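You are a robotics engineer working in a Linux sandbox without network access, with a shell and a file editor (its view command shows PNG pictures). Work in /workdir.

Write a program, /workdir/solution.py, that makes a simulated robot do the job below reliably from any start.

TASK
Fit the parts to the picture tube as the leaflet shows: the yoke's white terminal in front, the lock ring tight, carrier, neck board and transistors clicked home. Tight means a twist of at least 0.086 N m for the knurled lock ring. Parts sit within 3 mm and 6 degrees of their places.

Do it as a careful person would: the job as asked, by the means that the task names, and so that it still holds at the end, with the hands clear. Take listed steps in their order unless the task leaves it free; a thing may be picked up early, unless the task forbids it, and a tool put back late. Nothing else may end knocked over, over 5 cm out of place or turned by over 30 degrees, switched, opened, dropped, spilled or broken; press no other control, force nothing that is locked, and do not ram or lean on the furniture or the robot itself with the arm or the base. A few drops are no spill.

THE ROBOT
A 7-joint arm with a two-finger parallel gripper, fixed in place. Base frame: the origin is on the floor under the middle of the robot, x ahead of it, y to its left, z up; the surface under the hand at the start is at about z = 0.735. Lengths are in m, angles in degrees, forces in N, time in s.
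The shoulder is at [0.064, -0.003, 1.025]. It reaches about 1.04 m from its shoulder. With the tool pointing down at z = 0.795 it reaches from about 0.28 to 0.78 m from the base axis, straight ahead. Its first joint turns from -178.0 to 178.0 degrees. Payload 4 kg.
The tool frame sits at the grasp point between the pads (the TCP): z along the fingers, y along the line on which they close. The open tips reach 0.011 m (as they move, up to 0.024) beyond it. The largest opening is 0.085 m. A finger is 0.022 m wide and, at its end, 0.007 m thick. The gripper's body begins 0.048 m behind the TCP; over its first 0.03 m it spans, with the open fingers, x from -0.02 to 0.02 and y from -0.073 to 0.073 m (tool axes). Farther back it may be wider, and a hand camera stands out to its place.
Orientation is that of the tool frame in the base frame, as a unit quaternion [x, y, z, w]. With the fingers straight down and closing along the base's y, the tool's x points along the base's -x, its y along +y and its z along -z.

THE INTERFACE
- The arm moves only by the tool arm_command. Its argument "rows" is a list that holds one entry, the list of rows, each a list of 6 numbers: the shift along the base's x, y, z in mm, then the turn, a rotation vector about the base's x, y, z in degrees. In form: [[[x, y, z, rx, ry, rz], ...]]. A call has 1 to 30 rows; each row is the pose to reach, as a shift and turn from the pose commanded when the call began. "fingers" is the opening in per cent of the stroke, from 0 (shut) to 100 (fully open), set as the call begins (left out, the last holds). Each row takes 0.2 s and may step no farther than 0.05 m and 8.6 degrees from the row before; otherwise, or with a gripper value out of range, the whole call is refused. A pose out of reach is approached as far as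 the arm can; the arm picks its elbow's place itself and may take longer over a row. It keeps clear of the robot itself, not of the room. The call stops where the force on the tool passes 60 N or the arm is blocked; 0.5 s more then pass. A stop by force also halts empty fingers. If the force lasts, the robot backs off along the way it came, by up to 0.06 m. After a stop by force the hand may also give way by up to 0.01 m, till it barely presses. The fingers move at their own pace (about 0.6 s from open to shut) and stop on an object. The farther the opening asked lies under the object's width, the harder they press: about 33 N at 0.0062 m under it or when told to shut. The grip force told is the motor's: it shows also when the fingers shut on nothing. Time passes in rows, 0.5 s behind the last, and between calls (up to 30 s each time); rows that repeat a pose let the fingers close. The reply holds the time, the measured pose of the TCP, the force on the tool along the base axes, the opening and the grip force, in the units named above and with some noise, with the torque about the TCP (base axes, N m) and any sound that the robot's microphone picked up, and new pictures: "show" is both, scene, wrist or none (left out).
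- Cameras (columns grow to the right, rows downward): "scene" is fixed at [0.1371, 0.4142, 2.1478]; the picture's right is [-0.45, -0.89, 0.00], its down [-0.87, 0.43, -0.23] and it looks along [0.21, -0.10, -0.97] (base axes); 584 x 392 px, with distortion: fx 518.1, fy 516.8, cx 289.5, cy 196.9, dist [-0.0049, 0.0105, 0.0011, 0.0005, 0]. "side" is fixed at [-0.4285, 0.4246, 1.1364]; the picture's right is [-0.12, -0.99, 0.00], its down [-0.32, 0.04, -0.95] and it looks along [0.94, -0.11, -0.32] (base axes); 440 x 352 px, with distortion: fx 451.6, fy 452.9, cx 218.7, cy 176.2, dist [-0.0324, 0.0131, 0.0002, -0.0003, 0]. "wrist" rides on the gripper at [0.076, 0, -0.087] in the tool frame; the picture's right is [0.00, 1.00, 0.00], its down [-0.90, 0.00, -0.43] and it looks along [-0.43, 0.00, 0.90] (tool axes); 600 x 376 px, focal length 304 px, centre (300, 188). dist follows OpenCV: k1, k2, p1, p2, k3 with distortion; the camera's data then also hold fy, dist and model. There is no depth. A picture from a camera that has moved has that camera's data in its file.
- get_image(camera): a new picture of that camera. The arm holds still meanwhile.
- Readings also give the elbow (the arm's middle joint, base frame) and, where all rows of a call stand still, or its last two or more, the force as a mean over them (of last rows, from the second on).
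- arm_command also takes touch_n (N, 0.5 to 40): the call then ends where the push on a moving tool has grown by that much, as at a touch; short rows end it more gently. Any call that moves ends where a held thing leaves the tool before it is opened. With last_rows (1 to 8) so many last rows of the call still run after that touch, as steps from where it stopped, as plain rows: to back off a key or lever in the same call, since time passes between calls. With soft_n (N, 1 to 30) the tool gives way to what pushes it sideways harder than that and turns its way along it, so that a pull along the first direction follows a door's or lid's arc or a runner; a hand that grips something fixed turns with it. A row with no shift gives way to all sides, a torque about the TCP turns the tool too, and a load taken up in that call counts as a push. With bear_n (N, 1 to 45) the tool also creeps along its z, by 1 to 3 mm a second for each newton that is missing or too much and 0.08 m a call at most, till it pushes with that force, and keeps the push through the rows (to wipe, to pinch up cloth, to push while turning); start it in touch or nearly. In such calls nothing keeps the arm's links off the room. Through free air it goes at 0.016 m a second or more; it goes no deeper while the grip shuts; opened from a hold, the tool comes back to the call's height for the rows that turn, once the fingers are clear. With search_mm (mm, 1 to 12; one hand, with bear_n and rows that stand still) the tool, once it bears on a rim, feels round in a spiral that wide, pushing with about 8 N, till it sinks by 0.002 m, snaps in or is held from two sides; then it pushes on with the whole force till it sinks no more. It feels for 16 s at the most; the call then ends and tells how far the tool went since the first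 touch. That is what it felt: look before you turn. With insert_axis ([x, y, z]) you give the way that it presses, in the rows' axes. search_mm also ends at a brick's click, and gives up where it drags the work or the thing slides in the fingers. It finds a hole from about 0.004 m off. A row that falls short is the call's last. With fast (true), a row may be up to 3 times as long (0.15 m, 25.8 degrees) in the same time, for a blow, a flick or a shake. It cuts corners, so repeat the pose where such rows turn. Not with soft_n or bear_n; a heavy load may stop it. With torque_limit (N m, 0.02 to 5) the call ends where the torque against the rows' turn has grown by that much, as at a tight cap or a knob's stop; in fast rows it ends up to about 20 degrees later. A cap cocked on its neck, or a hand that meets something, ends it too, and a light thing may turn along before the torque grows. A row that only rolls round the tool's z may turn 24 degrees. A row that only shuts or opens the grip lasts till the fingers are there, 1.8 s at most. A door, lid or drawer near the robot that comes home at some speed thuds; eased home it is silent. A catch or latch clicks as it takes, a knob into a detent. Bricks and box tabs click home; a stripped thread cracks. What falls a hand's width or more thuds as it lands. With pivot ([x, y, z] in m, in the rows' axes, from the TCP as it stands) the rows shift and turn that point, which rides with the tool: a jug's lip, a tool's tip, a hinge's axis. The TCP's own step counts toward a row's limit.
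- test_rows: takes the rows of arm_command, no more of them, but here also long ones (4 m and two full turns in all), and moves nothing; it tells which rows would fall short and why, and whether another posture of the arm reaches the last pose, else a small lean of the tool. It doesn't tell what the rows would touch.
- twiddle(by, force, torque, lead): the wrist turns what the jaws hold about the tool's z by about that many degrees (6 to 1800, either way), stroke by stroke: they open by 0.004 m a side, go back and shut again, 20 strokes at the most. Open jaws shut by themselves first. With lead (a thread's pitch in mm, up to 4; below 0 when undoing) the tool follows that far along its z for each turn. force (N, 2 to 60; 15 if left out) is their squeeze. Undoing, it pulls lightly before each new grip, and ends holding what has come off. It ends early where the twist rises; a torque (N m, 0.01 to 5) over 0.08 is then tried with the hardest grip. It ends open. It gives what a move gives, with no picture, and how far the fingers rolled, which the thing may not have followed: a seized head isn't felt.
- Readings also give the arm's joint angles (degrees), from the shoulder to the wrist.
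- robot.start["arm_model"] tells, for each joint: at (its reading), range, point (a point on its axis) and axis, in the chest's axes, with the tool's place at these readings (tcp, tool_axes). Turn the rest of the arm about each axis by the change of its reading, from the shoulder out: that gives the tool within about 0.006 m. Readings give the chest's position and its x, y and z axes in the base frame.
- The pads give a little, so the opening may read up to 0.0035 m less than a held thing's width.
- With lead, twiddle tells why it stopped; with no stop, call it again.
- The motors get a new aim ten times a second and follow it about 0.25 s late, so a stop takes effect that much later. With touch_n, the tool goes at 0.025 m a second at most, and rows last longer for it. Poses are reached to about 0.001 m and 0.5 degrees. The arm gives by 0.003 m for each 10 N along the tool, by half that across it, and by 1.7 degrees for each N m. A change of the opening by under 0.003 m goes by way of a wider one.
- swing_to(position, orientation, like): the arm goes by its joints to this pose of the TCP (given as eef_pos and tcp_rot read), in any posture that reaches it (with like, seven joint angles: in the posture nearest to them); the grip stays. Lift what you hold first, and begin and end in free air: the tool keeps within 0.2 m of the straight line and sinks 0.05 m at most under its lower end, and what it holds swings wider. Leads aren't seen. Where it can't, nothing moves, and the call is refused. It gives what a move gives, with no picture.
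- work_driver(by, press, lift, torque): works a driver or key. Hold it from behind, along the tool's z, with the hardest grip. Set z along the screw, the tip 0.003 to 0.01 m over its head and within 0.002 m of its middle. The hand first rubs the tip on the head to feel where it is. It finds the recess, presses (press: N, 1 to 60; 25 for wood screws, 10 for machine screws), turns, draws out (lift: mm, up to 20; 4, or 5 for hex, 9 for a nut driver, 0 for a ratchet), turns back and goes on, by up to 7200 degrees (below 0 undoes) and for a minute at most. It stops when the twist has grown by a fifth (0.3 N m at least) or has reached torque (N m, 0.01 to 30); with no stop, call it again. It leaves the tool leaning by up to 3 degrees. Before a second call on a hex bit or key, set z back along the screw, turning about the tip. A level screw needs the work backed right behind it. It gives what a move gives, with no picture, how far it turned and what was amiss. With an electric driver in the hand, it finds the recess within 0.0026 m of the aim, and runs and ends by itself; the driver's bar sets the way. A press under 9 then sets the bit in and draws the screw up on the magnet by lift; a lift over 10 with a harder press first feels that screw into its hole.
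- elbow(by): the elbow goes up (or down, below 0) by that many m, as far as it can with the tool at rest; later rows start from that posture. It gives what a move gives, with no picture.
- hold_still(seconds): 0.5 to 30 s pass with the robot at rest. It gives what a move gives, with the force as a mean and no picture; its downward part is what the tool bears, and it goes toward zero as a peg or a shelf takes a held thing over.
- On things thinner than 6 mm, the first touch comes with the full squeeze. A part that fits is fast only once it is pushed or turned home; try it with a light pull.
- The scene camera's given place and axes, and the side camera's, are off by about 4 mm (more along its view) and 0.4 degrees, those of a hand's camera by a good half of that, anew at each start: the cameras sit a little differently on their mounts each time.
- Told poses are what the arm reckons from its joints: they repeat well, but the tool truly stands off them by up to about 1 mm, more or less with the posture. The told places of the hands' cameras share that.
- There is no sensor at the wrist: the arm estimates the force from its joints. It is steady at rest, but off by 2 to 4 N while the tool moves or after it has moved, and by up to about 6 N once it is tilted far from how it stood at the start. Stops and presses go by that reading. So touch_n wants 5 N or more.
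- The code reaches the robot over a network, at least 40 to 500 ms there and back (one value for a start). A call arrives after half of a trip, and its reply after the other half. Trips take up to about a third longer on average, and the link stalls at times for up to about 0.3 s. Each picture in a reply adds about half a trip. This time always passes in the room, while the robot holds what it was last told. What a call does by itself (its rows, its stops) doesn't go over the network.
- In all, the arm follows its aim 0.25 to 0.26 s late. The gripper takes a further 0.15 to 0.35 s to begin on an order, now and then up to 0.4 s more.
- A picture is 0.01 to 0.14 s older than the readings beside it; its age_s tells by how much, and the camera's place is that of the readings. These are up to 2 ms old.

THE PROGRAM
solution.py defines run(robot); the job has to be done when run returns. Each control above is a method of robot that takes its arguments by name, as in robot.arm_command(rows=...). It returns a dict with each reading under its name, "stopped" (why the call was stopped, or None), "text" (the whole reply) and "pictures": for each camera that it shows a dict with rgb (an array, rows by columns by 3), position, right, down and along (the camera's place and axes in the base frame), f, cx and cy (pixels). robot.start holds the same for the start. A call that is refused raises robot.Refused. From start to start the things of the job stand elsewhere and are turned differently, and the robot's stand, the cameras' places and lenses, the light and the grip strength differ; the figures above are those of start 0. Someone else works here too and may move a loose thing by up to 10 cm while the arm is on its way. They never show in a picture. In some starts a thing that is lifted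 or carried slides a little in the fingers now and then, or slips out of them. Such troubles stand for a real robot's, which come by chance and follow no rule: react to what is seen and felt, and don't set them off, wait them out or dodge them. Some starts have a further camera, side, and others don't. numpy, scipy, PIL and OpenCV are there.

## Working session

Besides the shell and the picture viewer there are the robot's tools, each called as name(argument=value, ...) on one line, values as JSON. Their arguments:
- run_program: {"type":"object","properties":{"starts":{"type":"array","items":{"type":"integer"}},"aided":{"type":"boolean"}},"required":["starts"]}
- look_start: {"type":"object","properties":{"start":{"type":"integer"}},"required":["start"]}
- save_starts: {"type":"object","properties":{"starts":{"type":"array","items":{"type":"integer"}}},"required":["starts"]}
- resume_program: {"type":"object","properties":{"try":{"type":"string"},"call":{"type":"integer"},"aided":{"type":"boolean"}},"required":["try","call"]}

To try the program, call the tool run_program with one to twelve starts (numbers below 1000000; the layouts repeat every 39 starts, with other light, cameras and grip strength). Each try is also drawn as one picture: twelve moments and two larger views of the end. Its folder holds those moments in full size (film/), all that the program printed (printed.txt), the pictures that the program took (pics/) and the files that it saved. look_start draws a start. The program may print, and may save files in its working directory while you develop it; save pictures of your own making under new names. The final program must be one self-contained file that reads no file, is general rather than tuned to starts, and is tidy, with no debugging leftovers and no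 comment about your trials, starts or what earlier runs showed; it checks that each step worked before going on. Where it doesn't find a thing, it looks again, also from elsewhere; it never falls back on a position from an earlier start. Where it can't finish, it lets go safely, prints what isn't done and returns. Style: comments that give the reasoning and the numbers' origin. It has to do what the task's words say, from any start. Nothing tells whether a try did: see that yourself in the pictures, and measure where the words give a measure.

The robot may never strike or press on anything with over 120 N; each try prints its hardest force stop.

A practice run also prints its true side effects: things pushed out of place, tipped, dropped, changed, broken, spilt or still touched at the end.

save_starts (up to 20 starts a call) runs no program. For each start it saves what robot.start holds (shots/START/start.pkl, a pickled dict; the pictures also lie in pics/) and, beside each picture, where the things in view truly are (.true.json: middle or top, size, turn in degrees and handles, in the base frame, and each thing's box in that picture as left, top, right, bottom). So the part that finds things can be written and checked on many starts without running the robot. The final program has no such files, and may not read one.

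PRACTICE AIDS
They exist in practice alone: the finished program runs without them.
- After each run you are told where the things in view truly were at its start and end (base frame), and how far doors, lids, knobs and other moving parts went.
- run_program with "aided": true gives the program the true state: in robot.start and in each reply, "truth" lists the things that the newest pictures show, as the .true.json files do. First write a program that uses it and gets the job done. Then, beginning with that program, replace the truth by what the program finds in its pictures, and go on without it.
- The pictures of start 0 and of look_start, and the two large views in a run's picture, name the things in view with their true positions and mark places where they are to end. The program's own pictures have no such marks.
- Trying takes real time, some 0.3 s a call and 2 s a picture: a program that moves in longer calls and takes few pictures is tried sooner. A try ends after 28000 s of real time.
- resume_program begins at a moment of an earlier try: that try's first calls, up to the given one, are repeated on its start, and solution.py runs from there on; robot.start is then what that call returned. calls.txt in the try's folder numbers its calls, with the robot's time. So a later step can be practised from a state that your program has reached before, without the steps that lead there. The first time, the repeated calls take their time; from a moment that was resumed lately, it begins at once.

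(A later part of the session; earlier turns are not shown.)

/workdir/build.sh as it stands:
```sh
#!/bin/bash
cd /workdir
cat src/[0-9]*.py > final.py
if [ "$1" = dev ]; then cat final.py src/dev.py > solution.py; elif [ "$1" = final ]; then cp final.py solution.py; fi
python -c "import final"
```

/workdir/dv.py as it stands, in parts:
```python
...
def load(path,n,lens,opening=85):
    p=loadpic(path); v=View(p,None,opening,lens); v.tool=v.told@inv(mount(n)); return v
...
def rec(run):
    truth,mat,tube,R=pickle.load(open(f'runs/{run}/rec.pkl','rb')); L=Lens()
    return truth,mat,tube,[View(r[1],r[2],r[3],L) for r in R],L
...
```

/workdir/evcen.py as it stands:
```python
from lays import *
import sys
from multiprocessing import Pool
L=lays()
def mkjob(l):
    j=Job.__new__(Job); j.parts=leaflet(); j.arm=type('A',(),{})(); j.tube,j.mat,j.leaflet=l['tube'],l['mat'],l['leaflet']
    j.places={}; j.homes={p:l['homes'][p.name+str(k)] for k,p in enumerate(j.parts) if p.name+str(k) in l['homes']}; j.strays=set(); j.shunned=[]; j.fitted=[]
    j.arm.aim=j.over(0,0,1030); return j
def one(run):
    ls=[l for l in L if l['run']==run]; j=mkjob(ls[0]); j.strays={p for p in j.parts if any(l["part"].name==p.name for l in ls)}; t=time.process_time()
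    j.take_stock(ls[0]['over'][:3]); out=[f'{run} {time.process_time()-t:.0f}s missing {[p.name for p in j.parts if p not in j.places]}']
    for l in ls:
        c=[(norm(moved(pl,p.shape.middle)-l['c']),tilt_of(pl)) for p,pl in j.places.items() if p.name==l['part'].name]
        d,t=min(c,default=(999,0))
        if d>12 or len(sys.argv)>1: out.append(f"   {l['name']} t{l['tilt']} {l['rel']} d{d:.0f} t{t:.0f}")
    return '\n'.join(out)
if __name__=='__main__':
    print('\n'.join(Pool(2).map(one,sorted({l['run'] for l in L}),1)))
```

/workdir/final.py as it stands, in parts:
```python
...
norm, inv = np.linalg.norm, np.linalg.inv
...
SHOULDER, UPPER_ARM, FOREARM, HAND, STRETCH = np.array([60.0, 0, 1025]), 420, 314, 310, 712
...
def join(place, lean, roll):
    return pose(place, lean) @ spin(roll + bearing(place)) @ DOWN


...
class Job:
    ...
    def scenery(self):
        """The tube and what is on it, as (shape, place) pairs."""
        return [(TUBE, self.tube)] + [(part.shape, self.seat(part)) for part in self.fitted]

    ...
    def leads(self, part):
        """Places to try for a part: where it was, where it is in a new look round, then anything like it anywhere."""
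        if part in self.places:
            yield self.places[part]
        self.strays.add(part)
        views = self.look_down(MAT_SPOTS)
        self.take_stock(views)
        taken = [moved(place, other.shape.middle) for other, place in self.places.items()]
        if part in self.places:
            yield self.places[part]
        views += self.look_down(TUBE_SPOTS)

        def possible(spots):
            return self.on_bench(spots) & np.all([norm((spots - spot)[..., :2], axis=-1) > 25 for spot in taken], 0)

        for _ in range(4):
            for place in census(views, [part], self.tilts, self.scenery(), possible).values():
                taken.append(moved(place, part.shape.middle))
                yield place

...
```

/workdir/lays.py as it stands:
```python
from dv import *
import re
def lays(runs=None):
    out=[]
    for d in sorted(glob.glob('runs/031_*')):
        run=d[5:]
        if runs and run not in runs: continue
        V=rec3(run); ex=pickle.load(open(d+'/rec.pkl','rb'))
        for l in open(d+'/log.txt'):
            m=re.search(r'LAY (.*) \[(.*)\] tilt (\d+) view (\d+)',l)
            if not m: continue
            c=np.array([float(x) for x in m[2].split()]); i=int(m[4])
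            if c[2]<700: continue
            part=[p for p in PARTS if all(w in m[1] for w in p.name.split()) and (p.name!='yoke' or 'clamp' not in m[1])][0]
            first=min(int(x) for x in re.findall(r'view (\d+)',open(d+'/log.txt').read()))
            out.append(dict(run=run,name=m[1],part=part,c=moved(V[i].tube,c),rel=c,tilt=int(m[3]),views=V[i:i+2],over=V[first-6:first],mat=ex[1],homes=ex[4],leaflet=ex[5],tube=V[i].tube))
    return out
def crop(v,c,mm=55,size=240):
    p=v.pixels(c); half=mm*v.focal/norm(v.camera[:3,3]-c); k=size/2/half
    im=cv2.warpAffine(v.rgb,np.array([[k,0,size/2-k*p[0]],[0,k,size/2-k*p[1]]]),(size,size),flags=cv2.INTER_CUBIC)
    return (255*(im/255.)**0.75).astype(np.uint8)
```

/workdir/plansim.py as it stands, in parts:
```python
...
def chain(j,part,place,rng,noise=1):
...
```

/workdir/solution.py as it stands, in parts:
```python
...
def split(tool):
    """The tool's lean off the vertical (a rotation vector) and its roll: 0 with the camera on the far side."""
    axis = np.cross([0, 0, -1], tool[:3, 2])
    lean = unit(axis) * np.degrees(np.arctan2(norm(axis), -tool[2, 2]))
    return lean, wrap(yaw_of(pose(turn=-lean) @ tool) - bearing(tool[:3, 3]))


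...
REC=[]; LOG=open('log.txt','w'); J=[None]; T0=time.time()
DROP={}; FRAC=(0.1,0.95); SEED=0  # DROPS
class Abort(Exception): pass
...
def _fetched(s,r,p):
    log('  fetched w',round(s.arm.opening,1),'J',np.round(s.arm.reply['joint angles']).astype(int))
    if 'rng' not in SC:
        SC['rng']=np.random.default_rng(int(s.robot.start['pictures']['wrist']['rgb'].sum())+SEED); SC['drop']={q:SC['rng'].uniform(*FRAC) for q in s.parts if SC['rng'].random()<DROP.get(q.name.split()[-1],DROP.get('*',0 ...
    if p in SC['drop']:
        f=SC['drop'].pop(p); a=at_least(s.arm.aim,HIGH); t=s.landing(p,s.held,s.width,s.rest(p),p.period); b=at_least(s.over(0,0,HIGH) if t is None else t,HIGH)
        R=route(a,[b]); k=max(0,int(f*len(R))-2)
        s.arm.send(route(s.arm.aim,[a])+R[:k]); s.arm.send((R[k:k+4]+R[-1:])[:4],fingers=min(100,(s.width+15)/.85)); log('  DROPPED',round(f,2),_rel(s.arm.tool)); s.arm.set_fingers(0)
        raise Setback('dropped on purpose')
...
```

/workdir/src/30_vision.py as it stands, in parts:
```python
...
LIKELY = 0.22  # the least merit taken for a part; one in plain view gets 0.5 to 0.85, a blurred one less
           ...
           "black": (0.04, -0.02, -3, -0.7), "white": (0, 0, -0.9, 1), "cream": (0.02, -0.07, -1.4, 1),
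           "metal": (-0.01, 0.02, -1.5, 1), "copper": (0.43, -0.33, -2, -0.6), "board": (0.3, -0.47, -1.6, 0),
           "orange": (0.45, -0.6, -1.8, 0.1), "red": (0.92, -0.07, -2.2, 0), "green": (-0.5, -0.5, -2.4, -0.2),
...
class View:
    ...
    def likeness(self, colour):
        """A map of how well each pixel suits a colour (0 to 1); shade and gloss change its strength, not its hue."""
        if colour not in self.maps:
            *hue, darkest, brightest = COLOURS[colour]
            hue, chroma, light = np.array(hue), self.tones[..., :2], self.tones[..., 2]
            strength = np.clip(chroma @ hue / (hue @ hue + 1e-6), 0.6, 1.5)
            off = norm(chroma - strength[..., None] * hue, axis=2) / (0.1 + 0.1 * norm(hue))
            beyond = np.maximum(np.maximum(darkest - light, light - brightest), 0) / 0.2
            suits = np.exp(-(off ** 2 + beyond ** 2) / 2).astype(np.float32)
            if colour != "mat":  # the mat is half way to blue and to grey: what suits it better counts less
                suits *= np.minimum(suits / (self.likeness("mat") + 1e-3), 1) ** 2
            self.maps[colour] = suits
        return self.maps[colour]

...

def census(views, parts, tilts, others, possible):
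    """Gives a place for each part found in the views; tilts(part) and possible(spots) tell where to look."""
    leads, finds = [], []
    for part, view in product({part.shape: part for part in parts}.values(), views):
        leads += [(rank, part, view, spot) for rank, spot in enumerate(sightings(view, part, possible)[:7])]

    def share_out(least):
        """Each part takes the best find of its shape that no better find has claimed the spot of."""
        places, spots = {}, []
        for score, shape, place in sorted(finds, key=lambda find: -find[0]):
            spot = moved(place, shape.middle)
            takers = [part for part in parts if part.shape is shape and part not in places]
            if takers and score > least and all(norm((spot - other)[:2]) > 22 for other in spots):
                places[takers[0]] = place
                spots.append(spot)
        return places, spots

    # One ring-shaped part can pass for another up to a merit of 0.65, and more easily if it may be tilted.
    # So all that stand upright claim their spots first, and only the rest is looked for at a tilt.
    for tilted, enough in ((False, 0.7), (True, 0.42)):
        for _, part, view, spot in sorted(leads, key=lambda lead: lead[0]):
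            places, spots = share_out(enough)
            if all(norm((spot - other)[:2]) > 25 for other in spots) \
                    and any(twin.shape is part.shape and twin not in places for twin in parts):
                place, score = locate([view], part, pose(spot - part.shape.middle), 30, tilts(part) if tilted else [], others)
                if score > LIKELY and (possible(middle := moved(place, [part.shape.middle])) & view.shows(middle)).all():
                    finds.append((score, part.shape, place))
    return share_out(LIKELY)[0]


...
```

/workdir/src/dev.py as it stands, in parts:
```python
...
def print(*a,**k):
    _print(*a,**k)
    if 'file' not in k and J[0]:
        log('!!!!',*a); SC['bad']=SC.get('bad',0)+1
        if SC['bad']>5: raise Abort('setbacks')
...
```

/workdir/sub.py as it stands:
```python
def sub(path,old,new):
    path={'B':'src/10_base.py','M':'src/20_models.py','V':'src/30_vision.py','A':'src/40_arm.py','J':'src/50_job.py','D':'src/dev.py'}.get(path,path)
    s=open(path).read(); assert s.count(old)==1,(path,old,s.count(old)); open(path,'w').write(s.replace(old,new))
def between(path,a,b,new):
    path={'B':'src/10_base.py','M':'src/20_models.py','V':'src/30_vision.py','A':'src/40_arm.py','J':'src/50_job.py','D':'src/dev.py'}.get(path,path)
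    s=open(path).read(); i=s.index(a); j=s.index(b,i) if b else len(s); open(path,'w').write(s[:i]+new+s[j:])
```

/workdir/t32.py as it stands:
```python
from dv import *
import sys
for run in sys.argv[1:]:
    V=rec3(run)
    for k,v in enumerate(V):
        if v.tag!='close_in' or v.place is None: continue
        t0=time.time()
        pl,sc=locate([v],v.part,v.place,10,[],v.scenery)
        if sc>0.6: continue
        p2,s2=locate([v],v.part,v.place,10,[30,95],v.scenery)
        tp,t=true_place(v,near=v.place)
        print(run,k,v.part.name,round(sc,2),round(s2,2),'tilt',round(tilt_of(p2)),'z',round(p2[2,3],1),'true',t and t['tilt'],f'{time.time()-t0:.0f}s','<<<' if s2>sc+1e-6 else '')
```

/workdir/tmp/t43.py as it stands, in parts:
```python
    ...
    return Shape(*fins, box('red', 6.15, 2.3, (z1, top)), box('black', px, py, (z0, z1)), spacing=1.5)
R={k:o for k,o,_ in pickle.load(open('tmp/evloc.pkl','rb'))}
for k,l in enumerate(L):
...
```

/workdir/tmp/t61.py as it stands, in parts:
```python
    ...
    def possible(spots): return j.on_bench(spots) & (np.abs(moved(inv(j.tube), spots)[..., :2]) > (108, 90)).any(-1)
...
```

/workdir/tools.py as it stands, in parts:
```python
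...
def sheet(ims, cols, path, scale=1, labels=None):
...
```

```bash
cd /workdir; cat > tmp/e.py <<'E'
from sub import *
sub('V','"metal": (-0.01, 0.02, -1.5, 1)','"metal": (0, 0, -1.5, 1)')
sub('V','''            off = norm(chroma - strength[..., None] * hue, axis=2) / (0.1 + 0.1 * norm(hue))
''','''            leeway = 0.15 if colour == "metal" else 0.1 + 0.1 * norm(hue)  # metal mirrors the mat or the wood
            off = norm(chroma - strength[..., None] * hue, axis=2) / leeway
''')
sub('V','def census(views, parts, tilts, others, possible):','def census(views, parts, tilts, others, possible, least=LIKELY):')
sub('V','''    def share_out(least):''','''    def share_out(enough):''')
sub('V','if takers and score > least and','if takers and score > enough and')
sub('V','if score > LIKELY and (possible(middle','if score > least and (possible(middle')
sub('V','return share_out(LIKELY)[0]','return share_out(least)[0]')
sub('J','''census(views, [part], self.tilts, self.scenery(), possible).values():''','''census(views, [part], self.tilts, self.scenery(), possible, LIKELY / 2).values():''')
E
./py tmp/e.py; ./build.sh dev; time ./py evloc.py; ./py t32.py 024_start43 024_start45 026_start49 026_start84 026_start88 024_start67 | grep clamp
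```

```text
7 BAD 0 green gun transistor t 15 16.7 9 m0.46 | 17.0 8 m0.29 8.8s
8 BAD 11 yoke clamp t 180 0.5 -180 m0.62 | 0.5 -180 m0.58 3.4s
11 BAD 11 white spacer ring t 90 16.9 -46 m0.27 | 19.5 -35 m0.23 2.1s
38 BAD 2 green gun transistor t 90 23.3 -90 m0.07 | 18.9 -57 m0.14 8.7s
70 BAD 8 red gun transistor t 180 5.5 -179 m0.32 | 5.8 -179 m0.41 9.4s
67 of 72 mean merit 0.584 time 5.0
024_start43 12 clamp 0.19 0.33 tilt 26 z 743.6 true 26 2s <<<
024_start43 14 clamp 0.2 0.49 tilt 34 z 741.9 true 26 3s <<<
024_start43 15 clamp 0.32 0.56 tilt 36 z 743.8 true 26 3s <<<
024_start45 12 clamp 0.42 0.61 tilt 22 z 741.5 true 32 3s <<<
026_start49 12 clamp 0.33 0.63 tilt 38 z 744.2 true 35 3s <<<
026_start49 14 clamp 0.3 0.51 tilt 35 z 743.9 true 35 3s <<<
026_start84 12 clamp 0.4 0.58 tilt 25 z 743.2 true 32 3s <<<
026_start88 12 clamp 0.31 0.63 tilt 36 z 744.7 true 35 3s <<<
026_start88 14 clamp 0.29 0.54 tilt 35 z 743.4 true 35 3s <<<
024_start67 12 clamp 0.47 0.58 tilt 19 z 742.9 true 24 3s <<<
024_start67 14 clamp 0.2 0.54 tilt 24 z 743.0 true 24 2s <<<
real	3m6.465s
user	6m2.093s
sys	0m2.371s
```

```bash
cd /workdir; cat > tmp/t62.py <<'E'
from evcen import *
import plansim
R={k:o for k,o,_ in pickle.load(open('tmp/evloc.pkl','rb'))}
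def sim(k):
    l=L[k]; o=R[k]
    if o[-1][3] is None or o[-1][0]>3: return None
    j=mkjob(l); part=[p for p in j.parts if p.name==l['part'].name][0]; n=j.parts.index(part)
    j.fitted=j.parts[:n]; j.strays.add(part); j.tube=l['tube']
    for p,h in j.homes.items():
        if j.parts.index(p)>n and not any(m['run']==l['run'] and m['part'].name==p.name for m in L): j.places[p]=h
    t=time.process_time()
    ch=plansim.chain(j,part,o[-1][3],np.random.default_rng(0),0)
    return f"{k} {l['run'][9:]} {l['name']} t{l['tilt']} {np.round(l['rel'])} r{norm((l['c']-SHOULDER)[:2]):.0f} "+' | '.join(ch)+f' {time.process_time()-t:.0f}s'
if __name__=='__main__':
    ks=[k for k,l in enumerate(L) if len(sys.argv)<2 or any(a in l['name'] or a==str(k) for a in sys.argv[1:])]
    print('\n'.join(filter(None,Pool(2).map(sim,sorted(ks,key=lambda k:L[k]['name'][::-1]),1))))
E
time ./py tmp/t62.py
```

```text
5 0 neck board t0 [162.  23. 757.] r584 w52l0i0c17 OK 0s
17 11 neck board t0 [206.  28. 757.] r626 w52l0i0c17 OK 0s
27 13 neck board t30 [144.  92. 767.] r692 w52l23i20c14 OK 0s
36 2 neck board t6 [209.   3. 758.] r568 w52l1i5c16 OK 0s
45 20 neck board t0 [201.  34. 757.] r586 w52l0i0c17 OK 0s
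54 27 neck board t0 [373.  37. 757.] r763 w52l20i20c14 OK 0s
62 5 neck board t173 [353.  11. 755.] r659 NOPLAN 0s
69 8 neck board t0 [307. -22. 757.] r569 w52l0i0c17 OK 0s
20 13 deflection yoke t96 [ 180. -117.  775.] r514 w46l51i45c6 down t0z746 | w46l0i0c10 OK 1s
57 5 deflection yoke t0 [190. -55. 769.] r533 w46l0i0c10 OK 0s
65 8 deflection yoke t0 [183. -80. 769.] r447 w46l0i0c10 OK 0s
4 0 knurled lock ring t165 [158.   8. 767.] r569 w42l5i10c6 OK 0s
16 11 knurled lock ring t0 [270.  59. 751.] r679 w42l0i0c8 OK 0s
26 13 knurled lock ring t0 [206.  28. 751.] r656 w42l0i0c8 OK 0s
44 20 knurled lock ring t0 [131.  19. 751.] r549 w42l0i0c8 OK 0s
53 27 knurled lock ring t180 [262.  20. 751.] r696 w42l0i0c8 OK 0s
61 5 knurled lock ring t165 [358.  42. 756.] r690 w42l2i15c6 OK 0s
2 0 white spacer ring t164 [-347.  -36.  761.] r545 w42l6i10c5 OK 1s
13 11 white spacer ring t19 [-237.   36.  765.] r633 w42l13i5c6 OK 0s
22 13 white spacer ring t28 [-380.  -52.  765.] r596 w42l13i15c5 OK 0s
33 2 white spacer ring t180 [-279.  -25.  755.] r552 w42l0i0c2 OK 4s
40 20 white spacer ring t0 [-320.  -42.  768.] r550 w42l1i0c6 OK 0s
49 27 white spacer ring t22 [-187.  -23.  763.] r612 w42l13i10c6 OK 0s
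51 27 white spacer ring t26 [-244.   39.  764.] r688 w42l6i25c4 OK 1s
59 5 white spacer ring t20 [-351.  -60.  762.] r630 w42l10i10c6 OK 1s
3 0 red magnet ring t21 [-336.  -51.  763.] r527 w54l13i10c5 OK 2s
12 11 red magnet ring t155 [-218.  -40.  764.] r555 w54l15i15c3 OK 4s
23 13 red magnet ring t27 [-175.   33.  764.] r605 w54l13i15c4 OK 2s
34 2 red magnet ring t164 [-132.  -20.  753.] r506 w54l21i5c2 OK 2s
41 20 red magnet ring t26 [-178.   33.  764.] r561 w54l12i15c4 OK 2s
50 27 red magnet ring t164 [-349.  -42.  761.] r656 w42l10i5c5 OK 1s
67 8 red magnet ring t27 [-304.  -53.  764.] r459 w54l13i15c4 OK 2s
14 11 blue magnet ring t23 [-328.   28.  763.] r663 w54l13i10c5 OK 1s
24 13 blue magnet ring t25 [-162.  -53.  764.] r518 w54l14i10c5 OK 1s
35 2 blue magnet ring t133 [-107.    9.  762.] r530 w42l29i20c3 OK 1s
42 20 blue magnet ring t153 [-139.  -40.  757.] r480 w54l16i20c2 OK 3s
52 27 blue magnet ring t0 [-420.   99.  747.] r814 NOPLAN 0s
60 5 blue magnet ring t34 [-144.  -44.  759.] r546 NOPLAN 3s
1 0 black magnet ring t20 [-310.   39.  765.] r597 w42l10i10c6 OK 0s
9 11 black magnet ring t22 [-201.   21.  763.] r607 w54l10i15c4 OK 3s
10 11 black magnet ring t1 [-240.  -54.  766.] r550 w42l0i0c6 OK 0s
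21 13 black magnet ring t29 [-141.  -38.  757.] r530 w54l13i15c2 OK 2s
31 2 black magnet ring t39 [-141.   35.  760.] r561 w54l21i20c2 OK 2s
32 2 black magnet ring t0 [-240.  -56.  765.] r507 w42l0i0c6 OK 0s
39 20 black magnet ring t12 [-123.   14.  752.] r530 w54l2i10c6 OK 1s
48 27 black magnet ring t29 [-255.   38.  765.] r690 w42l17i20c2 OK 0s
58 5 black magnet ring t0 [-271.   57.  755.] r688 w42l0i0c2 OK 3s
66 8 black magnet ring t28 [-189.   24.  765.] r487 w54l14i15c4 OK 2s
0 0 yoke clamp t0 [180.  85. 751.] r648 w34l0i0c8 OK 0s
8 11 yoke clamp t180 [ 62. -99. 751.] r465 w34l0i0c8 OK 0s
30 2 yoke clamp t0 [122.  70. 751.] r603 w34l0i0c8 OK 0s
47 27 yoke clamp t0 [ -23. -166.  751.] r447 w34l0i0c8 OK 0s
15 11 ring carrier t76 [185.  -8. 771.] r584 w29l17i60c8 down t0z746 | w29l0i0c15 OK 1s
25 13 ring carrier t99 [ 280. -113.  763.] r574 w29l47i52c6 down t0z746 | w29l0i0c15 OK 1s
43 20 ring carrier t99 [285. -63. 763.] r542 w29l47i52c6 down t0z746 | w29l0i0c15 OK 1s
68 8 ring carrier t99 [144.  -0. 763.] r497 w29l25i75c7 down t99z767 | w29l47i52c6 down t0z746 | w29l0i0c15 OK 3s
6 0 red gun transistor t90 [206.  -2. 752.] r582 w14l2i90c6 down t88z752 | w14l28i60c9 down t88z752 | w14l28i60c9 down t88z752 | w14l28i60c9 down t88z752 | LOOP 3s
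18 11 red gun transistor t180 [247. -26. 759.] r592 NOPLAN 0s
28 13 red gun transistor t90 [289. -38. 752.] r640 NOPLAN 0s
37 2 red gun transistor t90 [180. -26. 753.] r530 w12l46i45c9 OK 0s
46 20 red gun transistor t90 [274. -14. 752.] r577 w14l2i90c6 down t88z752 | w14l36i52c8 OK 1s
55 27 red gun transistor t90 [170. -26. 753.] r619 w12l13i75c8 down t88z753 | w12l36i52c5 OK 1s
63 5 red gun transistor t90 [184. -13. 753.] r572 w12l29i60c13 OK 0s
19 11 green gun transistor t116 [ 334. -100.  758.] r576 w12l56i60c9 OK 0s
29 13 green gun transistor t90 [295. -73. 752.] r615 w14l1i90c6 down t91z752 | w14l39i52c8 OK 1s
56 27 green gun transistor t90 [227.  25. 753.] r686 w12l45i45c9 OK 0s
64 5 green gun transistor t90 [517. 139. 742.] r856 w12l44i45c9 OK 0s
71 8 green gun transistor t90 [145. -69. 753.] r436 w12l30i60c9 OK 0s
real	0m31.746s
user	1m1.723s
sys	0m0.351s
```

```bash
cd /workdir; cat > tmp/e.py <<'E'
from sub import *
sub('D',"DROP.get(q.name.split()[-1],DROP.get('*',0))","next((v for k,v in DROP.items() if k in q.name),DROP.get('*',0))")
E
./py tmp/e.py; ./build.sh dev; sed -i "s/^DROP={}; FRAC=(0.1,0.95)/DROP={'magnet':0.15,'spacer':0.15,'*':0.5}; FRAC=(0.0,0.6)/" solution.py; grep -n "^DROP" solution.py; cat lg.sh
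```

```text
1619:DROP={'magnet':0.15,'spacer':0.15,'*':0.5}; FRAC=(0.0,0.6); SEED=0  # DROPS
#!/bin/bash
# condensed log: only what is unusual
for d in "$@"; do echo "### $d"; python - $d <<'P'
import sys,re
L=open(f'/workdir/runs/{sys.argv[1]}/log.txt').read().split('\n'); cur=''
for l in L:
    l=re.sub(r'\s+',' ',l).replace('truetilt','T').replace('[ ','[').replace('stopped in row','row').replace('the force on the tool changed by as much as was ask','touch').strip()
    if '==' in l: cur=l; continue
    odd='!!!!' in l or 'False' in l or 'STOP' in l and 'twist' not in l or 'thud' in l or 'out of reach' in l or 'survey' in l and '[]' not in l or 'first touch' in l or 'None' in l
    m=re.search(r'ERR\[([^\]]*)\] y(\S+)',l)
    if m:
        e=[abs(float(x)) for x in m[1].split()]
        odd|=max(e[:2])>2.1 or e[2]>1.7 or abs(float(m[2]))>2.6
    m=re.search(r'change \[([^\]]*)\] y(\S+) t(\S+)',l)
    if m: odd|=max(abs(float(x)) for x in m[1].split())>2.4 or abs(float(m[2]))>4 or float(m[3])>4
    m=re.search(r'lean (\d+)',l)
    if m: odd|=int(m[1])>14
    if odd:
        if cur: print(cur); cur=''
        print('  ',l[:150])
print('  end',L[-2][:30])
P
done
```

run_program(starts=[117,121,136,124], aided=true)

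```text
start 117: the program ran to its end; ended at 1095 s after 100 calls; force stops 0; side effects: none; picture: runs/032_start117/film.png
truly, at the start (base frame, m): picture tube middle [0.476, 0.302, 0.848], turned -46.0 degrees; deflection yoke middle [0.549, 0.114, 0.769], turned -81.0 degrees; yoke clamp middle [0.688, 0.216, 0.751], turned 152.0 degrees; black magnet ring middle [0.284, 0.548, 0.765], turned -46.0 degrees; black magnet ring middle [0.269, 0.435, 0.765], turned -46.0 degrees; white spacer ring middle [0.171, 0.535, 0.765], turned -46.0 degrees; red magnet ring middle [0.382, 0.448, 0.765], turned -46.0 degrees; red magnet ring middle [0.22, 0.485, 0.765], turned -46.0 degrees; white spacer ring middle [0.333, 0.498, 0.765], turned -46.0 degrees; blue magnet ring middle [0.318, 0.385, 0.765], turned -46.0 degrees; blue magnet ring middle [0.235, 0.598, 0.765], turned -46.0 degrees; ring carrier middle [0.621, 0.069, 0.767], turned -46.0 degrees; knurled lock ring middle [0.696, 0.142, 0.751], turned -46.0 degrees; neck board middle [0.764, 0.073, 0.757], turned -46.0 degrees; red gun transistor middle [0.709, 0.019, 0.765], turned -46.0 degrees; green gun transistor middle [0.655, -0.034, 0.765], turned -46.0 degrees
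truly, at the end (base frame, m): picture tube middle [0.476, 0.302, 0.848], turned -46.0 degrees; deflection yoke middle [0.629, -0.039, 0.772], turned -15.0 degrees; yoke clamp middle [0.688, 0.216, 0.751], turned 152.0 degrees; black magnet ring middle [0.284, 0.548, 0.765], turned -46.0 degrees; black magnet ring middle [0.269, 0.435, 0.765], turned -46.0 degrees; white spacer ring middle [0.171, 0.535, 0.765], turned -46.0 degrees; red magnet ring middle [0.382, 0.448, 0.765], turned -46.0 degrees; red magnet ring middle [0.22, 0.485, 0.765], turned -46.0 degrees; white spacer ring middle [0.333, 0.498, 0.765], turned -46.0 degrees; blue magnet ring middle [0.318, 0.385, 0.765], turned -46.0 degrees; blue magnet ring middle [0.235, 0.598, 0.765], turned -46.0 degrees; ring carrier middle [0.621, 0.069, 0.767], turned -46.0 degrees; knurled lock ring middle [0.696, 0.142, 0.751], turned -46.0 degrees; neck board middle [0.764, 0.073, 0.757], turned -46.0 degrees; red gun transistor middle [0.718, 0.02, 0.765], turned -35.0 degrees; green gun transistor middle [0.675, -0.041, 0.765], turned -36.0 degrees
yoke: dropped on purpose
yoke: the fingers did not close on it
yoke: it was not found where the hand can get at it
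yoke: it was not found where the hand can get at it
yoke: it was not found where the hand can get at it
yoke: it was not found where the hand can get at it
ABORT setbacks

start 121: the program ran to its end; ended at 1348 s after 296 calls; force stops 0; side effects: none; picture: runs/032_start121/film.png
truly, at the start (base frame, m): picture tube middle [0.408, 0.451, 0.848], turned -45.0 degrees; deflection yoke middle [0.482, 0.263, 0.769], turned -80.0 degrees; yoke clamp middle [0.693, 0.118, 0.748], turned -179.0 degrees; black magnet ring middle [0.213, 0.694, 0.765], turned -45.0 degrees; black magnet ring middle [0.199, 0.581, 0.765], turned -45.0 degrees; white spacer ring middle [0.1, 0.68, 0.765], turned -45.0 degrees; red magnet ring middle [0.312, 0.596, 0.765], turned -45.0 degrees; red magnet ring middle [0.15, 0.631, 0.765], turned -45.0 degrees; white spacer ring middle [0.263, 0.645, 0.765], turned -45.0 degrees; blue magnet ring middle [0.249, 0.532, 0.765], turned -45.0 degrees; blue magnet ring middle [0.164, 0.744, 0.765], turned -45.0 degrees; ring carrier middle [0.555, 0.219, 0.767], turned -45.0 degrees; knurled lock ring middle [0.605, 0.293, 0.751], turned 134.0 degrees; neck board middle [0.685, 0.234, 0.757], turned 92.0 degrees; red gun transistor middle [0.643, 0.17, 0.765], turned -45.0 degrees; green gun transistor middle [0.59, 0.116, 0.765], turned -45.0 degrees
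truly, at the end (base frame, m): picture tube middle [0.408, 0.451, 0.848], turned -45.0 degrees; deflection yoke middle [0.408, 0.451, 0.861], turned -44.0 degrees; yoke clamp middle [0.41, 0.448, 0.889], turned -44.0 degrees; black magnet ring middle [0.408, 0.451, 0.9], turned -46.0 degrees; black magnet ring middle [0.408, 0.451, 0.903], turned -45.0 degrees; white spacer ring middle [0.408, 0.451, 0.905], turned -45.0 degrees; red magnet ring middle [0.408, 0.451, 0.908], turned -45.0 degrees; red magnet ring middle [0.408, 0.451, 0.911], turned -44.0 degrees; white spacer ring middle [0.408, 0.45, 0.914], turned -44.0 degrees; blue magnet ring middle [0.408, 0.451, 0.917], turned -46.0 degrees; blue magnet ring middle [0.369, 0.6, 0.752], turned -147.0 degrees; ring carrier middle [0.408, 0.451, 0.915], turned 0.0 degrees; knurled lock ring middle [0.605, 0.293, 0.751], turned 134.0 degrees; neck board middle [0.685, 0.234, 0.757], turned 92.0 degrees; red gun transistor middle [0.643, 0.17, 0.765], turned -45.0 degrees; green gun transistor middle [0.59, 0.116, 0.765], turned -45.0 degrees
yoke: row 1 steps farther than a row can; nothing moved
carrier: dropped on purpose
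red magnet ring: dropped on purpose
blue magnet ring: dropped on purpose
blue magnet ring: dropped on purpose
blue magnet ring: it was not found where the hand can get at it
blue magnet ring: it was not found where the hand can get at it
blue magnet ring: it was not found where the hand can get at it
blue magnet ring: it was not found where the hand can get at it
blue magnet ring: it was not found where the hand can get at it
ABORT setbacks

start 136: the program ran to its end; ended at 1209 s after 100 calls; force stops 0; side effects: none; picture: runs/032_start136/film.png
truly, at the start (base frame, m): picture tube middle [0.543, 0.383, 0.848], turned -45.0 degrees; deflection yoke middle [0.618, 0.196, 0.769], turned -80.0 degrees; yoke clamp middle [0.882, 0.204, 0.751], turned -180.0 degrees; black magnet ring middle [0.348, 0.626, 0.765], turned -45.0 degrees; black magnet ring middle [0.334, 0.513, 0.765], turned -45.0 degrees; white spacer ring middle [0.235, 0.612, 0.765], turned -45.0 degrees; red magnet ring middle [0.447, 0.528, 0.765], turned -45.0 degrees; red magnet ring middle [0.285, 0.563, 0.765], turned -45.0 degrees; white spacer ring middle [0.398, 0.577, 0.765], turned -45.0 degrees; blue magnet ring middle [0.384, 0.464, 0.765], turned -45.0 degrees; blue magnet ring middle [0.298, 0.676, 0.765], turned -45.0 degrees; ring carrier middle [0.691, 0.151, 0.767], turned -45.0 degrees; knurled lock ring middle [0.765, 0.226, 0.751], turned -45.0 degrees; neck board middle [0.833, 0.157, 0.757], turned -45.0 degrees; red gun transistor middle [0.779, 0.103, 0.765], turned -45.0 degrees; green gun transistor middle [0.726, 0.049, 0.765], turned -45.0 degrees
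truly, at the end (base frame, m): picture tube middle [0.543, 0.383, 0.848], turned -45.0 degrees; deflection yoke middle [0.578, 0.203, 0.772], turned 122.0 degrees; yoke clamp middle [0.882, 0.204, 0.751], turned -180.0 degrees; black magnet ring middle [0.348, 0.626, 0.765], turned -45.0 degrees; black magnet ring middle [0.334, 0.513, 0.765], turned -45.0 degrees; white spacer ring middle [0.235, 0.612, 0.765], turned -45.0 degrees; red magnet ring middle [0.447, 0.528, 0.765], turned -45.0 degrees; red magnet ring middle [0.285, 0.563, 0.765], turned -45.0 degrees; white spacer ring middle [0.398, 0.577, 0.765], turned -45.0 degrees; blue magnet ring middle [0.384, 0.464, 0.765], turned -45.0 degrees; blue magnet ring middle [0.298, 0.676, 0.765], turned -45.0 degrees; ring carrier middle [0.691, 0.151, 0.767], turned -45.0 degrees; knurled lock ring middle [0.765, 0.226, 0.751], turned -45.0 degrees; neck board middle [0.833, 0.157, 0.757], turned -45.0 degrees; red gun transistor middle [0.779, 0.103, 0.765], turned -45.0 degrees; green gun transistor middle [0.726, 0.049, 0.765], turned -45.0 degrees
yoke: dropped on purpose
yoke: it was not found where the hand can get at it
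yoke: it was not found where the hand can get at it
yoke: it was not found where the hand can get at it
yoke: it was not found where the hand can get at it
yoke: it was not found where the hand can get at it
ABORT setbacks

start 124: the program ran to its end; ended at 2138 s after 403 calls; force stops 0; side effects: none; picture: runs/032_start124/film.png
truly, at the start (base frame, m): picture tube middle [0.514, 0.415, 0.848], turned -45.0 degrees; deflection yoke middle [0.588, 0.228, 0.769], turned -80.0 degrees; yoke clamp middle [0.682, 0.29, 0.751], turned 88.0 degrees; black magnet ring middle [0.319, 0.659, 0.765], turned -45.0 degrees; black magnet ring middle [0.305, 0.546, 0.765], turned -45.0 degrees; white spacer ring middle [0.206, 0.645, 0.765], turned -45.0 degrees; red magnet ring middle [0.418, 0.56, 0.765], turned -45.0 degrees; red magnet ring middle [0.256, 0.595, 0.765], turned -45.0 degrees; white spacer ring middle [0.369, 0.61, 0.765], turned -45.0 degrees; blue magnet ring middle [0.355, 0.497, 0.765], turned -45.0 degrees; blue magnet ring middle [0.27, 0.709, 0.765], turned -45.0 degrees; ring carrier middle [0.661, 0.183, 0.767], turned -45.0 degrees; knurled lock ring middle [0.735, 0.258, 0.751], turned -45.0 degrees; neck board middle [0.807, 0.217, 0.757], turned 102.0 degrees; red gun transistor middle [0.749, 0.135, 0.765], turned -45.0 degrees; green gun transistor middle [0.696, 0.081, 0.765], turned -45.0 degrees
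truly, at the end (base frame, m): picture tube middle [0.514, 0.415, 0.848], turned -45.0 degrees; deflection yoke middle [0.514, 0.416, 0.861], turned -45.0 degrees; yoke clamp middle [0.516, 0.412, 0.889], turned -46.0 degrees; black magnet ring middle [0.514, 0.416, 0.9], turned -46.0 degrees; black magnet ring middle [0.514, 0.416, 0.903], turned -46.0 degrees; white spacer ring middle [0.514, 0.415, 0.906], turned 175.0 degrees; red magnet ring middle [0.514, 0.415, 0.912], turned -45.0 degrees; red magnet ring middle [0.514, 0.415, 0.909], turned -45.0 degrees; white spacer ring middle [0.514, 0.416, 0.915], turned -49.0 degrees; blue magnet ring middle [0.514, 0.416, 0.918], turned -45.0 degrees; blue magnet ring middle [0.514, 0.416, 0.921], turned -46.0 degrees; ring carrier middle [0.514, 0.415, 0.915], turned -52.0 degrees; knurled lock ring middle [0.514, 0.415, 0.927], turned -56.0 degrees; neck board middle [0.535, 0.22, 0.755], turned 146.0 degrees; red gun transistor middle [0.749, 0.135, 0.765], turned -45.0 degrees; green gun transistor middle [0.696, 0.081, 0.765], turned -45.0 degrees
yoke: dropped on purpose
carrier: dropped on purpose
black magnet ring: dropped on purpose
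black magnet ring: it needs a new grip
white spacer: dropped on purpose
neck board: dropped on purpose
neck board: it was not found where the hand can get at it
neck board: it was not found where the hand can get at it
neck board: it was not found where the hand can get at it
neck board: it was not found where the hand can get at it
ABORT time
```

```bash
cd /workdir; sed -n 1,45p runs/032_start117/log.txt | cut -c1-190; echo; sed -n 1,32p runs/032_start136/log.txt | cut -c1-190
```

```text
   7.5   swing J [35 29  1 63  0 88  9]
  42.2 stock: missing [] 13s
  42.2 begun: mat [  0.  -57.1  -0. ] y0.1 t0.0 leaflet [ 10.  252.5 735. ] y3.0 t0.0
  42.2 == yoke
  42.2   plan c3 w46 lean 0 roll -1 inpart [ 0.   0.  57.8] y90.0 t0.0 0.0s
  61.4   locate#8 1 10 [184.7 -80.4 746. ] y-34.6 t0.0 0.71 [0.7, 0.71] ERR[-1.3 -2.4  0. ] y0.4 truetilt 0
  61.4     turn 1 0 lead 4.8
  61.4   plan c0 w46 lean 0 roll -3 inpart [ 0.   0.  57.8] y90.0 t0.0 0.0s
  70.8   fetched w 45.9 J [ 43  49  52  94 -43  59  33]
  74.5      > heard: thud
  74.5   DROPPED 0.47 [  61.   -27.4 1030.2] y78.6 t179.7
  76.9 !!!! yoke: dropped on purpose
  76.9   release at - F [0.9, -1.0, 2.8]
  87.3   swing J [ 55   3 -27 103  20  55 -47]
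  97.8 stock: missing [] 16s
  97.8   plan c104 w46 lean 44 roll 83 inpart [  7.9 -13.8  56.4] y120.0 t60.0 0.5s
 119.6   locate#12 1 10 [ 350.3 -144.5  778.3] y50.3 t103.3 0.59 [0.67, 0.67, 0.13, 0.69, 0.69, 0.15] ERR[ 13.7 -20.9  54.3] y0.3 truetilt 103
 129.6   locate#13 2 6 [ 350.8 -144.1  778.3] y50.1 t103.2 0.61 [0.66, 0.66, 0.11, 0.66, 0.66, 0.11] ERR[ 14.1 -20.6  54.3] y0.1 truetilt 103
 129.6     turn 2 1 lead 21.7
 129.6   plan c102 w46 lean 44 roll -97 inpart [  7.9 -13.8  56.4] y-60.0 t60.0 0.5s
 146.4   swing J [  29   42   16   52   32   97 -110]
 148.9   locate#14 1 10 [ 349.3 -143.9  778.3] y49.6 t103.4 0.64 [0.74, 0.74, 0.1, 0.74, 0.74, 0.06] ERR[ 12.6 -20.3  54.3] y-0.4 truetilt 103
 148.9   locate#14 3 6 [ 350.7 -144.1  778.3] y50.2 t103.1 0.5 [0.52, 0.53, 0.1, 0.45, 0.47, 0.1] ERR[ 14.1 -20.6  54.3] y0.2 truetilt 103
 148.9     turn 3 0 lead 32.5
 148.9   plan c100 w46 lean 44 roll -97 inpart [  7.9 -13.8  56.4] y-60.0 t60.0 0.6s
 181.3   release at - F [-2.3, 1.3, 10.9]
 186.5 !!!! yoke: the fingers did not close on it
 206.0 stock: missing [] 19s
 206.0   plan None 0.5s
 231.0   locate#18 1 10 [ 359.1 -151.9  778.3] y30.9 t103.3 0.58 [0.67, 0.67, 0.1, 0.72, 0.68, 0.12] ERR[  7.5 -25.1  54.3] y-0.1 truetilt 103
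 241.5   locate#19 2 6 [ 359.4 -151.7  778.3] y30.8 t103.0 0.63 [0.68, 0.68, 0.1, 0.7, 0.67, 0.12] ERR[  7.9 -24.9  54.3] y-0.2 truetilt 103
 241.5     turn 2 1 lead 15.4
 241.5   plan None 0.6s
 260.5   swing J [ 34  16  26  88 -25  58  44]
 267.6   plan None 0.3s
 301.0   locate#23 1 10 [ 16.6   6.3 746. ] y45.5 t0.0 0.14 [0.14, 0.0, 0.14, 0.12, 0.18, 0.12] ERR[-334.9  133.1   22. ] y14.5 truetilt 103
 301.0   locate#23 1 50 [  1.3  12.5 746. ] y45.5 t0.0 0.14 [0.14, 0.0, 0.14, 0.15, 0.21, 0.21] ERR[-350.3  139.3   22. ] y14.5 truetilt 103
 301.0   plan None 0.3s
 333.0   locate#24 1 10 [-24.5   3.6 746. ] y45.2 t0.0 0.07 [0.07, 0.0, 0.06, 0.1, 0.15, 0.09] ERR[-376.1  130.4   22. ] y14.2 truetilt 103
 333.0   locate#24 1 50 [  2.6  14.9 746. ] y45.2 t0.0 0.17 [0.17, 0.0, 0.17, 0.14, 0.11, 0.11] ERR[-349.   141.7   22. ] y14.2 truetilt 103
 333.0   plan None 2.6s
 365.2   locate#25 1 10 [-18.7 -12.2 746. ] y45.2 t0.0 0.16 [0.16, 0.0, 0.16, 0.16, 0.17, 0.08] ERR[-370.3  114.7   22. ] y14.2 truetilt 103
 365.2   locate#25 1 50 [ 10.1 -22.5 746. ] y45.2 t0.0 0.2 [0.0, 0.15, 0.13, 0.17, 0.23, 0.21] ERR[-341.5  104.3   22. ] y14.2 truetilt 103
 365.2   plan None 2.8s
 398.2   locate#26 1 10 [ 53.4 -30.9 791.9] y45.3 t175.0 0.2 [0.0, 0.13, 0.15, 0.13, 0.27, 0.3] ERR[-298.1   95.9   67.9] y14.3 truetilt 103

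   9.0   swing J [ 40  48   7  29  -6 103  10]
  40.5 stock: missing [] 13s
  40.5 begun: mat [ -0.4 -56.    0. ] y-0.1 t0.0 leaflet [-10.  221.5 735. ] y3.0 t0.0
  40.5 == yoke
  40.5   plan c3 w46 lean 0 roll -7 inpart [ 0.   0.  57.8] y90.0 t0.0 0.0s
  59.6   locate#8 1 10 [188.4 -90.  745.9] y-33.2 t0.0 0.05 [0.05, 0.06, 0.09, 0.09, 0.11, 0.07] ERR[ 9.5 32.3 -0.1] y1.8 truetilt 0
  59.6   locate#8 1 50 [ 178.6 -120.7  746.1] y-35.2 t0.0 0.79 [0.78, 0.79] ERR[-0.3  1.6  0.1] y-0.2 truetilt 0
  59.6     turn 1 0 lead 1.5
  70.0     turn 2 46 lead 0.5
  79.6     turn 3 21 lead 0.2
  79.6   plan c6 w46 lean 0 roll 13 inpart [-0.  -0.  57.8] y90.0 t0.0 0.0s
  86.8   locate#11 1 10 [ 176.9 -134.   746. ] y-36.2 t0.0 0.74 [0.72, 0.74] ERR[-0.6 -0.4 -0. ] y-0.2 truetilt 0
  86.8   locate#11 4 6 [ 176.7 -134.1  746. ] y-36.3 t0.1 0.58 [0.17, 0.18, 0.58, 0.61, 0.1, 0.1] ERR[-0.8 -0.5  0. ] y-0.3 truetilt 0
  86.8     turn 4 0 lead 20.8
  86.8   plan c2 w46 lean 0 roll -9 inpart [ 0.   0.  57.8] y90.0 t0.0 0.0s
 106.3   locate#12 1 10 [ 176.7 -134.3  746.1] y-36.3 t0.0 0.75 [0.75, 0.75] ERR[-0.8 -0.6  0.1] y-0.3 truetilt 0
 106.3   locate#12 5 6 [ 176.7 -134.1  746. ] y-36.3 t0.0 0.63 [0.63, 0.63] ERR[-0.8 -0.5  0. ] y-0.3 truetilt 0
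 106.3     turn 5 0 lead 26.9
 106.3   plan c0 w46 lean 0 roll -9 inpart [-0.  -0.  57.8] y90.0 t0.0 0.0s
 117.5   fetched w 46.1 J [ 38  47  36  86 -30  57  15]
 121.1      > heard: thud
 121.1   DROPPED 0.49 [  49.6  -38.6 1030.3] y80.0 t179.5
 123.1 !!!! yoke: dropped on purpose
 123.1   release at - F [-0.2, 2.0, -0.6]
 139.2 stock: missing [] 16s
 139.2   plan None 0.3s
 160.4   locate#16 1 10 [143.2 -82.2 778.3] y166.4 t103.0 0.6 [0.7, 0.24, 0.26, 0.69, 0.7, 0.18] ERR[-8.8 20.4 50.3] y-0.6 truetilt 103
 171.8   locate#17 2 6 [143.3 -82.1 778.3] y164.0 t103.1 0.7 [0.75, 0.75, 0.13, 0.76, 0.75, 0.15] ERR[-8.8 20.4 50.3] y-3.0 truetilt 103
 171.8     turn 2 -7 lead 11.3
 171.8   plan None 0.3s
 189.3   swing J [ 29  28  13  69 -20  62  33]
 195.4   plan None 0.3s
```

```bash
cd /workdir; sed -n 1,12p runs/032_start121/log.txt | cut -c1-190; echo ...; grep -n "DROPPED" runs/032_start121/log.txt | tail -1; awk '/DROPPED/{c++} c>=4' runs/032_start121/log.txt | head -30 | cut -c1-190; echo; awk '/== neck board/{c++} c>=1' runs/032_start124/log.txt | head -32 | cut -c1-190
```

```text
   9.8   swing J [57 40 14 45 -9 96 -3]
  44.1 stock: missing [] 13s
  44.1 begun: mat [ -0.6 -56.2   0. ] y-0.1 t0.0 leaflet [ 80. 240. 735.] y-0.0 t0.0
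  44.1 == yoke
  44.1   plan c3 w46 lean 0 roll -20 inpart [-0.   0.  57.8] y90.0 t0.0 0.0s
  63.3   locate#8 1 10 [184.8 -80.3 746.3] y-35.1 t0.0 0.71 [0.71, 0.71] ERR[-0.5  0.3  0.3] y-0.1 truetilt 0
  63.3     turn 1 0 lead 6.8
  63.3   plan c0 w46 lean 0 roll -22 inpart [-0.  -0.  57.8] y90.0 t0.0 0.0s
  76.3   fetched w 46.0 J [ 59  46  45  95 -38  55   9]
  78.7      > STOP row 7: the held thing left the tool; the commanded pose is  w 0.0 F [-2.0, 1.9, -0.9] at [ 180.2  -78.8 1028.9]
  78.7 !!!! yoke: row 1 steps farther than a row can; nothing moved
  78.7   release at - F [-2.0, 1.9, -0.9]
...
184: 849.7   DROPPED 0.27 [-132.2   12.8 1030.1] y179.1 t169.3
 849.7   DROPPED 0.27 [-132.2   12.8 1030.1] y179.1 t169.3
 852.0 !!!! blue magnet ring: dropped on purpose
 852.0   release at - F [-1.0, 2.2, 1.0]
 873.0 stock: missing [] 18s
 873.0   plan c5 w42 lean 0 roll 59 inpart [-0.   0.  19.1] y90.0 t0.0 0.1s
 898.6   locate#73 1 10 [-133.5   78.3  751.4] y77.7 t13.1 0.6 [0.29, 0.33, 0.65, 0.7, 0.52, 0.67] ERR[-0.6  0.5  7.4] y-0.3 truetilt 13
 911.8   locate#74 2 6 [-133.2   78.4  750.7] y77.4 t13.1 0.67 [0.36, 0.38, 0.72, 0.72, 0.7, 0.72] ERR[-0.2  0.6  6.7] y-0.6 truetilt 13
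 911.8     turn 2 0 lead 31.0
 911.8   plan None 1.3s
 933.6 !!!! blue magnet ring: it was not found where the hand can get at it
 975.0 stock: missing [] 19s
 975.0   plan c5 w42 lean 0 roll 60 inpart [ 0.   0.  19.1] y90.0 t0.0 0.0s
1000.4   locate#81 1 10 [-133.2   78.3  750.7] y77.5 t12.9 0.59 [0.36, 0.37, 0.64, 0.69, 0.57, 0.69] ERR[-0.3  0.5  6.7] y-0.5 truetilt 13
1012.4   locate#82 2 6 [-133.2   78.3  750.6] y77.3 t13.0 0.67 [0.35, 0.39, 0.72, 0.72, 0.7, 0.72] ERR[-0.2  0.6  6.6] y-0.7 truetilt 13
1012.4     turn 2 0 lead 32.3
1012.4   plan None 1.2s
1033.2 !!!! blue magnet ring: it was not found where the hand can get at it
1074.8 stock: missing [] 22s
1074.8   plan c5 w42 lean 0 roll 59 inpart [ 0.   0.  19.1] y90.0 t0.0 0.1s
1103.4   locate#89 1 10 [-133.2   78.5  751.1] y77.6 t12.9 0.61 [0.27, 0.3, 0.64, 0.69, 0.57, 0.71] ERR[-0.3  0.7  7.1] y-0.4 truetilt 13
1117.3   locate#90 2 6 [-133.1   78.5  750.7] y77.4 t13.0 0.67 [0.36, 0.39, 0.72, 0.72, 0.7, 0.72] ERR[-0.1  0.7  6.7] y-0.6 truetilt 13
1117.3     turn 2 0 lead 30.4
1117.3   plan None 1.5s
1140.1 !!!! blue magnet ring: it was not found where the hand can get at it
1181.5 stock: missing [] 23s
1181.5   plan c5 w42 lean 0 roll 60 inpart [ 0.   0.  19.1] y90.0 t0.0 0.1s
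1211.7   locate#97 1 10 [-133.4   78.4  750.8] y77.5 t12.9 0.59 [0.35, 0.34, 0.63, 0.69, 0.57, 0.69] ERR[-0.5  0.6  6.8] y-0.5 truetilt 13
1224.7   locate#98 2 6 [-133.3   78.4  750.6] y77.5 t13.0 0.66 [0.34, 0.38, 0.71, 0.71, 0.69, 0.71] ERR[-0.3  0.6  6.6] y-0.5 truetilt 13
1224.7     turn 2 0 lead 32.0
1224.7   plan None 1.5s

 984.3 == neck board
 984.3   plan c63 w66 lean 15 roll -4 inpart [-0.   4.6 23.9] y-90.0 t15.0 0.7s
 989.5   locate#81 1 10 [347.1  65.9 746.1] y147.3 t0.0 0.8 [0.8] ERR[-0.1 -1.3  0.1] y0.3 truetilt 0
 989.5   plan c61 w66 lean 15 roll -4 inpart [ 0.   4.6 23.9] y-90.0 t15.0 0.8s
1002.0   fetched w 65.9 J [16 69 -2 38  4 58 -6]
1006.6      > heard: thud
1006.6   DROPPED 0.5 [ 115.6   20.8 1030.7] y77.9 t175.2
1009.5 !!!! neck board: dropped on purpose
1009.5   release at - F [0.9, 0.7, 0.0]
1025.1 stock: missing [] 84s
1025.1   plan None 0.1s
1058.5   locate#85 1 10 [ 152.9 -125.3  765.3] y-168.8 t173.3 0.74 [0.06, 0.05, 0.84, 0.05, 0.37, 0.84] ERR[ 0.1 -2.3 24.3] y0.2 truetilt 173
1067.9   locate#86 2 6 [ 152.7 -125.   764. ] y11.3 t172.8 0.77 [0.05, 0.05, 0.82, 0.05, 0.17, 0.82] ERR[-0. -2. 23.] y-179.7 truetilt 173
1067.9   plan None 0.2s
1089.0   plan None 1.5s
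1122.6   locate#90 1 10 [ 74.6 -39.5 766.8] y-89.9 t177.5 0.43 [0.04, 0.08, 0.06, 0.09, 0.23, 0.53] ERR[-78.1  83.5  25.8] y79.1 truetilt 173
1132.5   locate#91 2 6 [ 72.2 -32.3 747.7] y90.5 t14.3 0.55 [0.43, 0.34, 0.46, 0.6, 0.25, 0.51] ERR[-80.6  90.7   6.7] y-100.5 truetilt 173
1132.5   plan None 1.7s
1132.5   plan None 1.4s
1167.9   locate#92 1 10 [ 62.3  37.3 754.1] y-89.4 t5.9 0.24 [0.13, 0.0, 0.34, 0.32, 0.08, 0.02] ERR[-90.4 160.3  13.1] y79.6 truetilt 173
1187.7   locate#93 2 6 [ 63.1  39.6 752.2] y90.4 t17.9 0.34 [0.0, 0.0, 0.38, 0.39, 0.25, 0.0] ERR[-89.6 162.6  11.2] y-100.6 truetilt 173
1187.7   plan None 0.5s
1187.7   plan None 1.8s
1223.2   locate#94 1 10 [ 35.8 -58.3 735. ] y90.2 t0.0 0.04 [0.0, 0.08, 0.0, 0.08, 0.06, 0.07] ERR[-116.9   64.7   -6. ] y-100.8 truetilt 173
1223.2   locate#94 1 50 None 0 [0.0, 0.0, 0.0, 0.08, 0.05, 0.0] 
1223.2   plan None 1.5s
1256.0   locate#95 1 10 [-67.5 -42.3 749.9] y89.3 t23.5 0.17 [0.1, 0.04, 0.12, 0.27, 0.09, 0.04] ERR[-220.2   80.7    8.9] y-101.7 truetilt 173
1256.0   locate#95 1 50 [-61.1 -37.2 752.6] y89.4 t27.5 0.41 [0.01, 0.01, 0.02, 0.51, 0.11, 0.06] ERR[-213.9   85.8   11.6] y-101.6 truetilt 173
1274.7   locate#96 2 6 [-62.  -36.3 752.3] y92.6 t27.9 0.3 [0.19, 0.01, 0.35, 0.17, 0.01, 0.0] ERR[-214.7   86.8   11.3] y-98.4 truetilt 173
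1274.7   plan None 0.6s
1274.7 !!!! neck board: it was not found where the hand can get at it
1297.1 stock: missing [] 68s
```

```bash
cd /workdir; cat > tmp/t63.py <<'E'
from dv import *
def pick(run,ks):
    R=pickle.load(open(f'runs/{run}/rec.pkl','rb'))[3]; return [R[k][1]['rgb'] for k in ks]
ims=pick('032_start117',[12,14,18])+pick('032_start136',[16])+pick('032_start121',[73])+pick('032_start124',[85])
sheet([(255*(i/255.)**.8).astype(np.uint8) for i in ims],3,'tmp/o.png')
E
./py tmp/t63.py; grep -n "" runs/032_start117/calls.txt | sed -n 24,34p | cut -c1-260
```

```text
24:24 95.3 s arm_command
25:25 97.8 s arm_command
26:26 119.6 s arm_command
27:27 129.6 s arm_command
28:28 141.8 s arm_command
29:29 146.4 s swing_to
30:30 148.9 s arm_command
31:31 170.7 s arm_command
32:32 171.9 s arm_command
33:33 173.2 s arm_command
34:34 174.4 s arm_command
```

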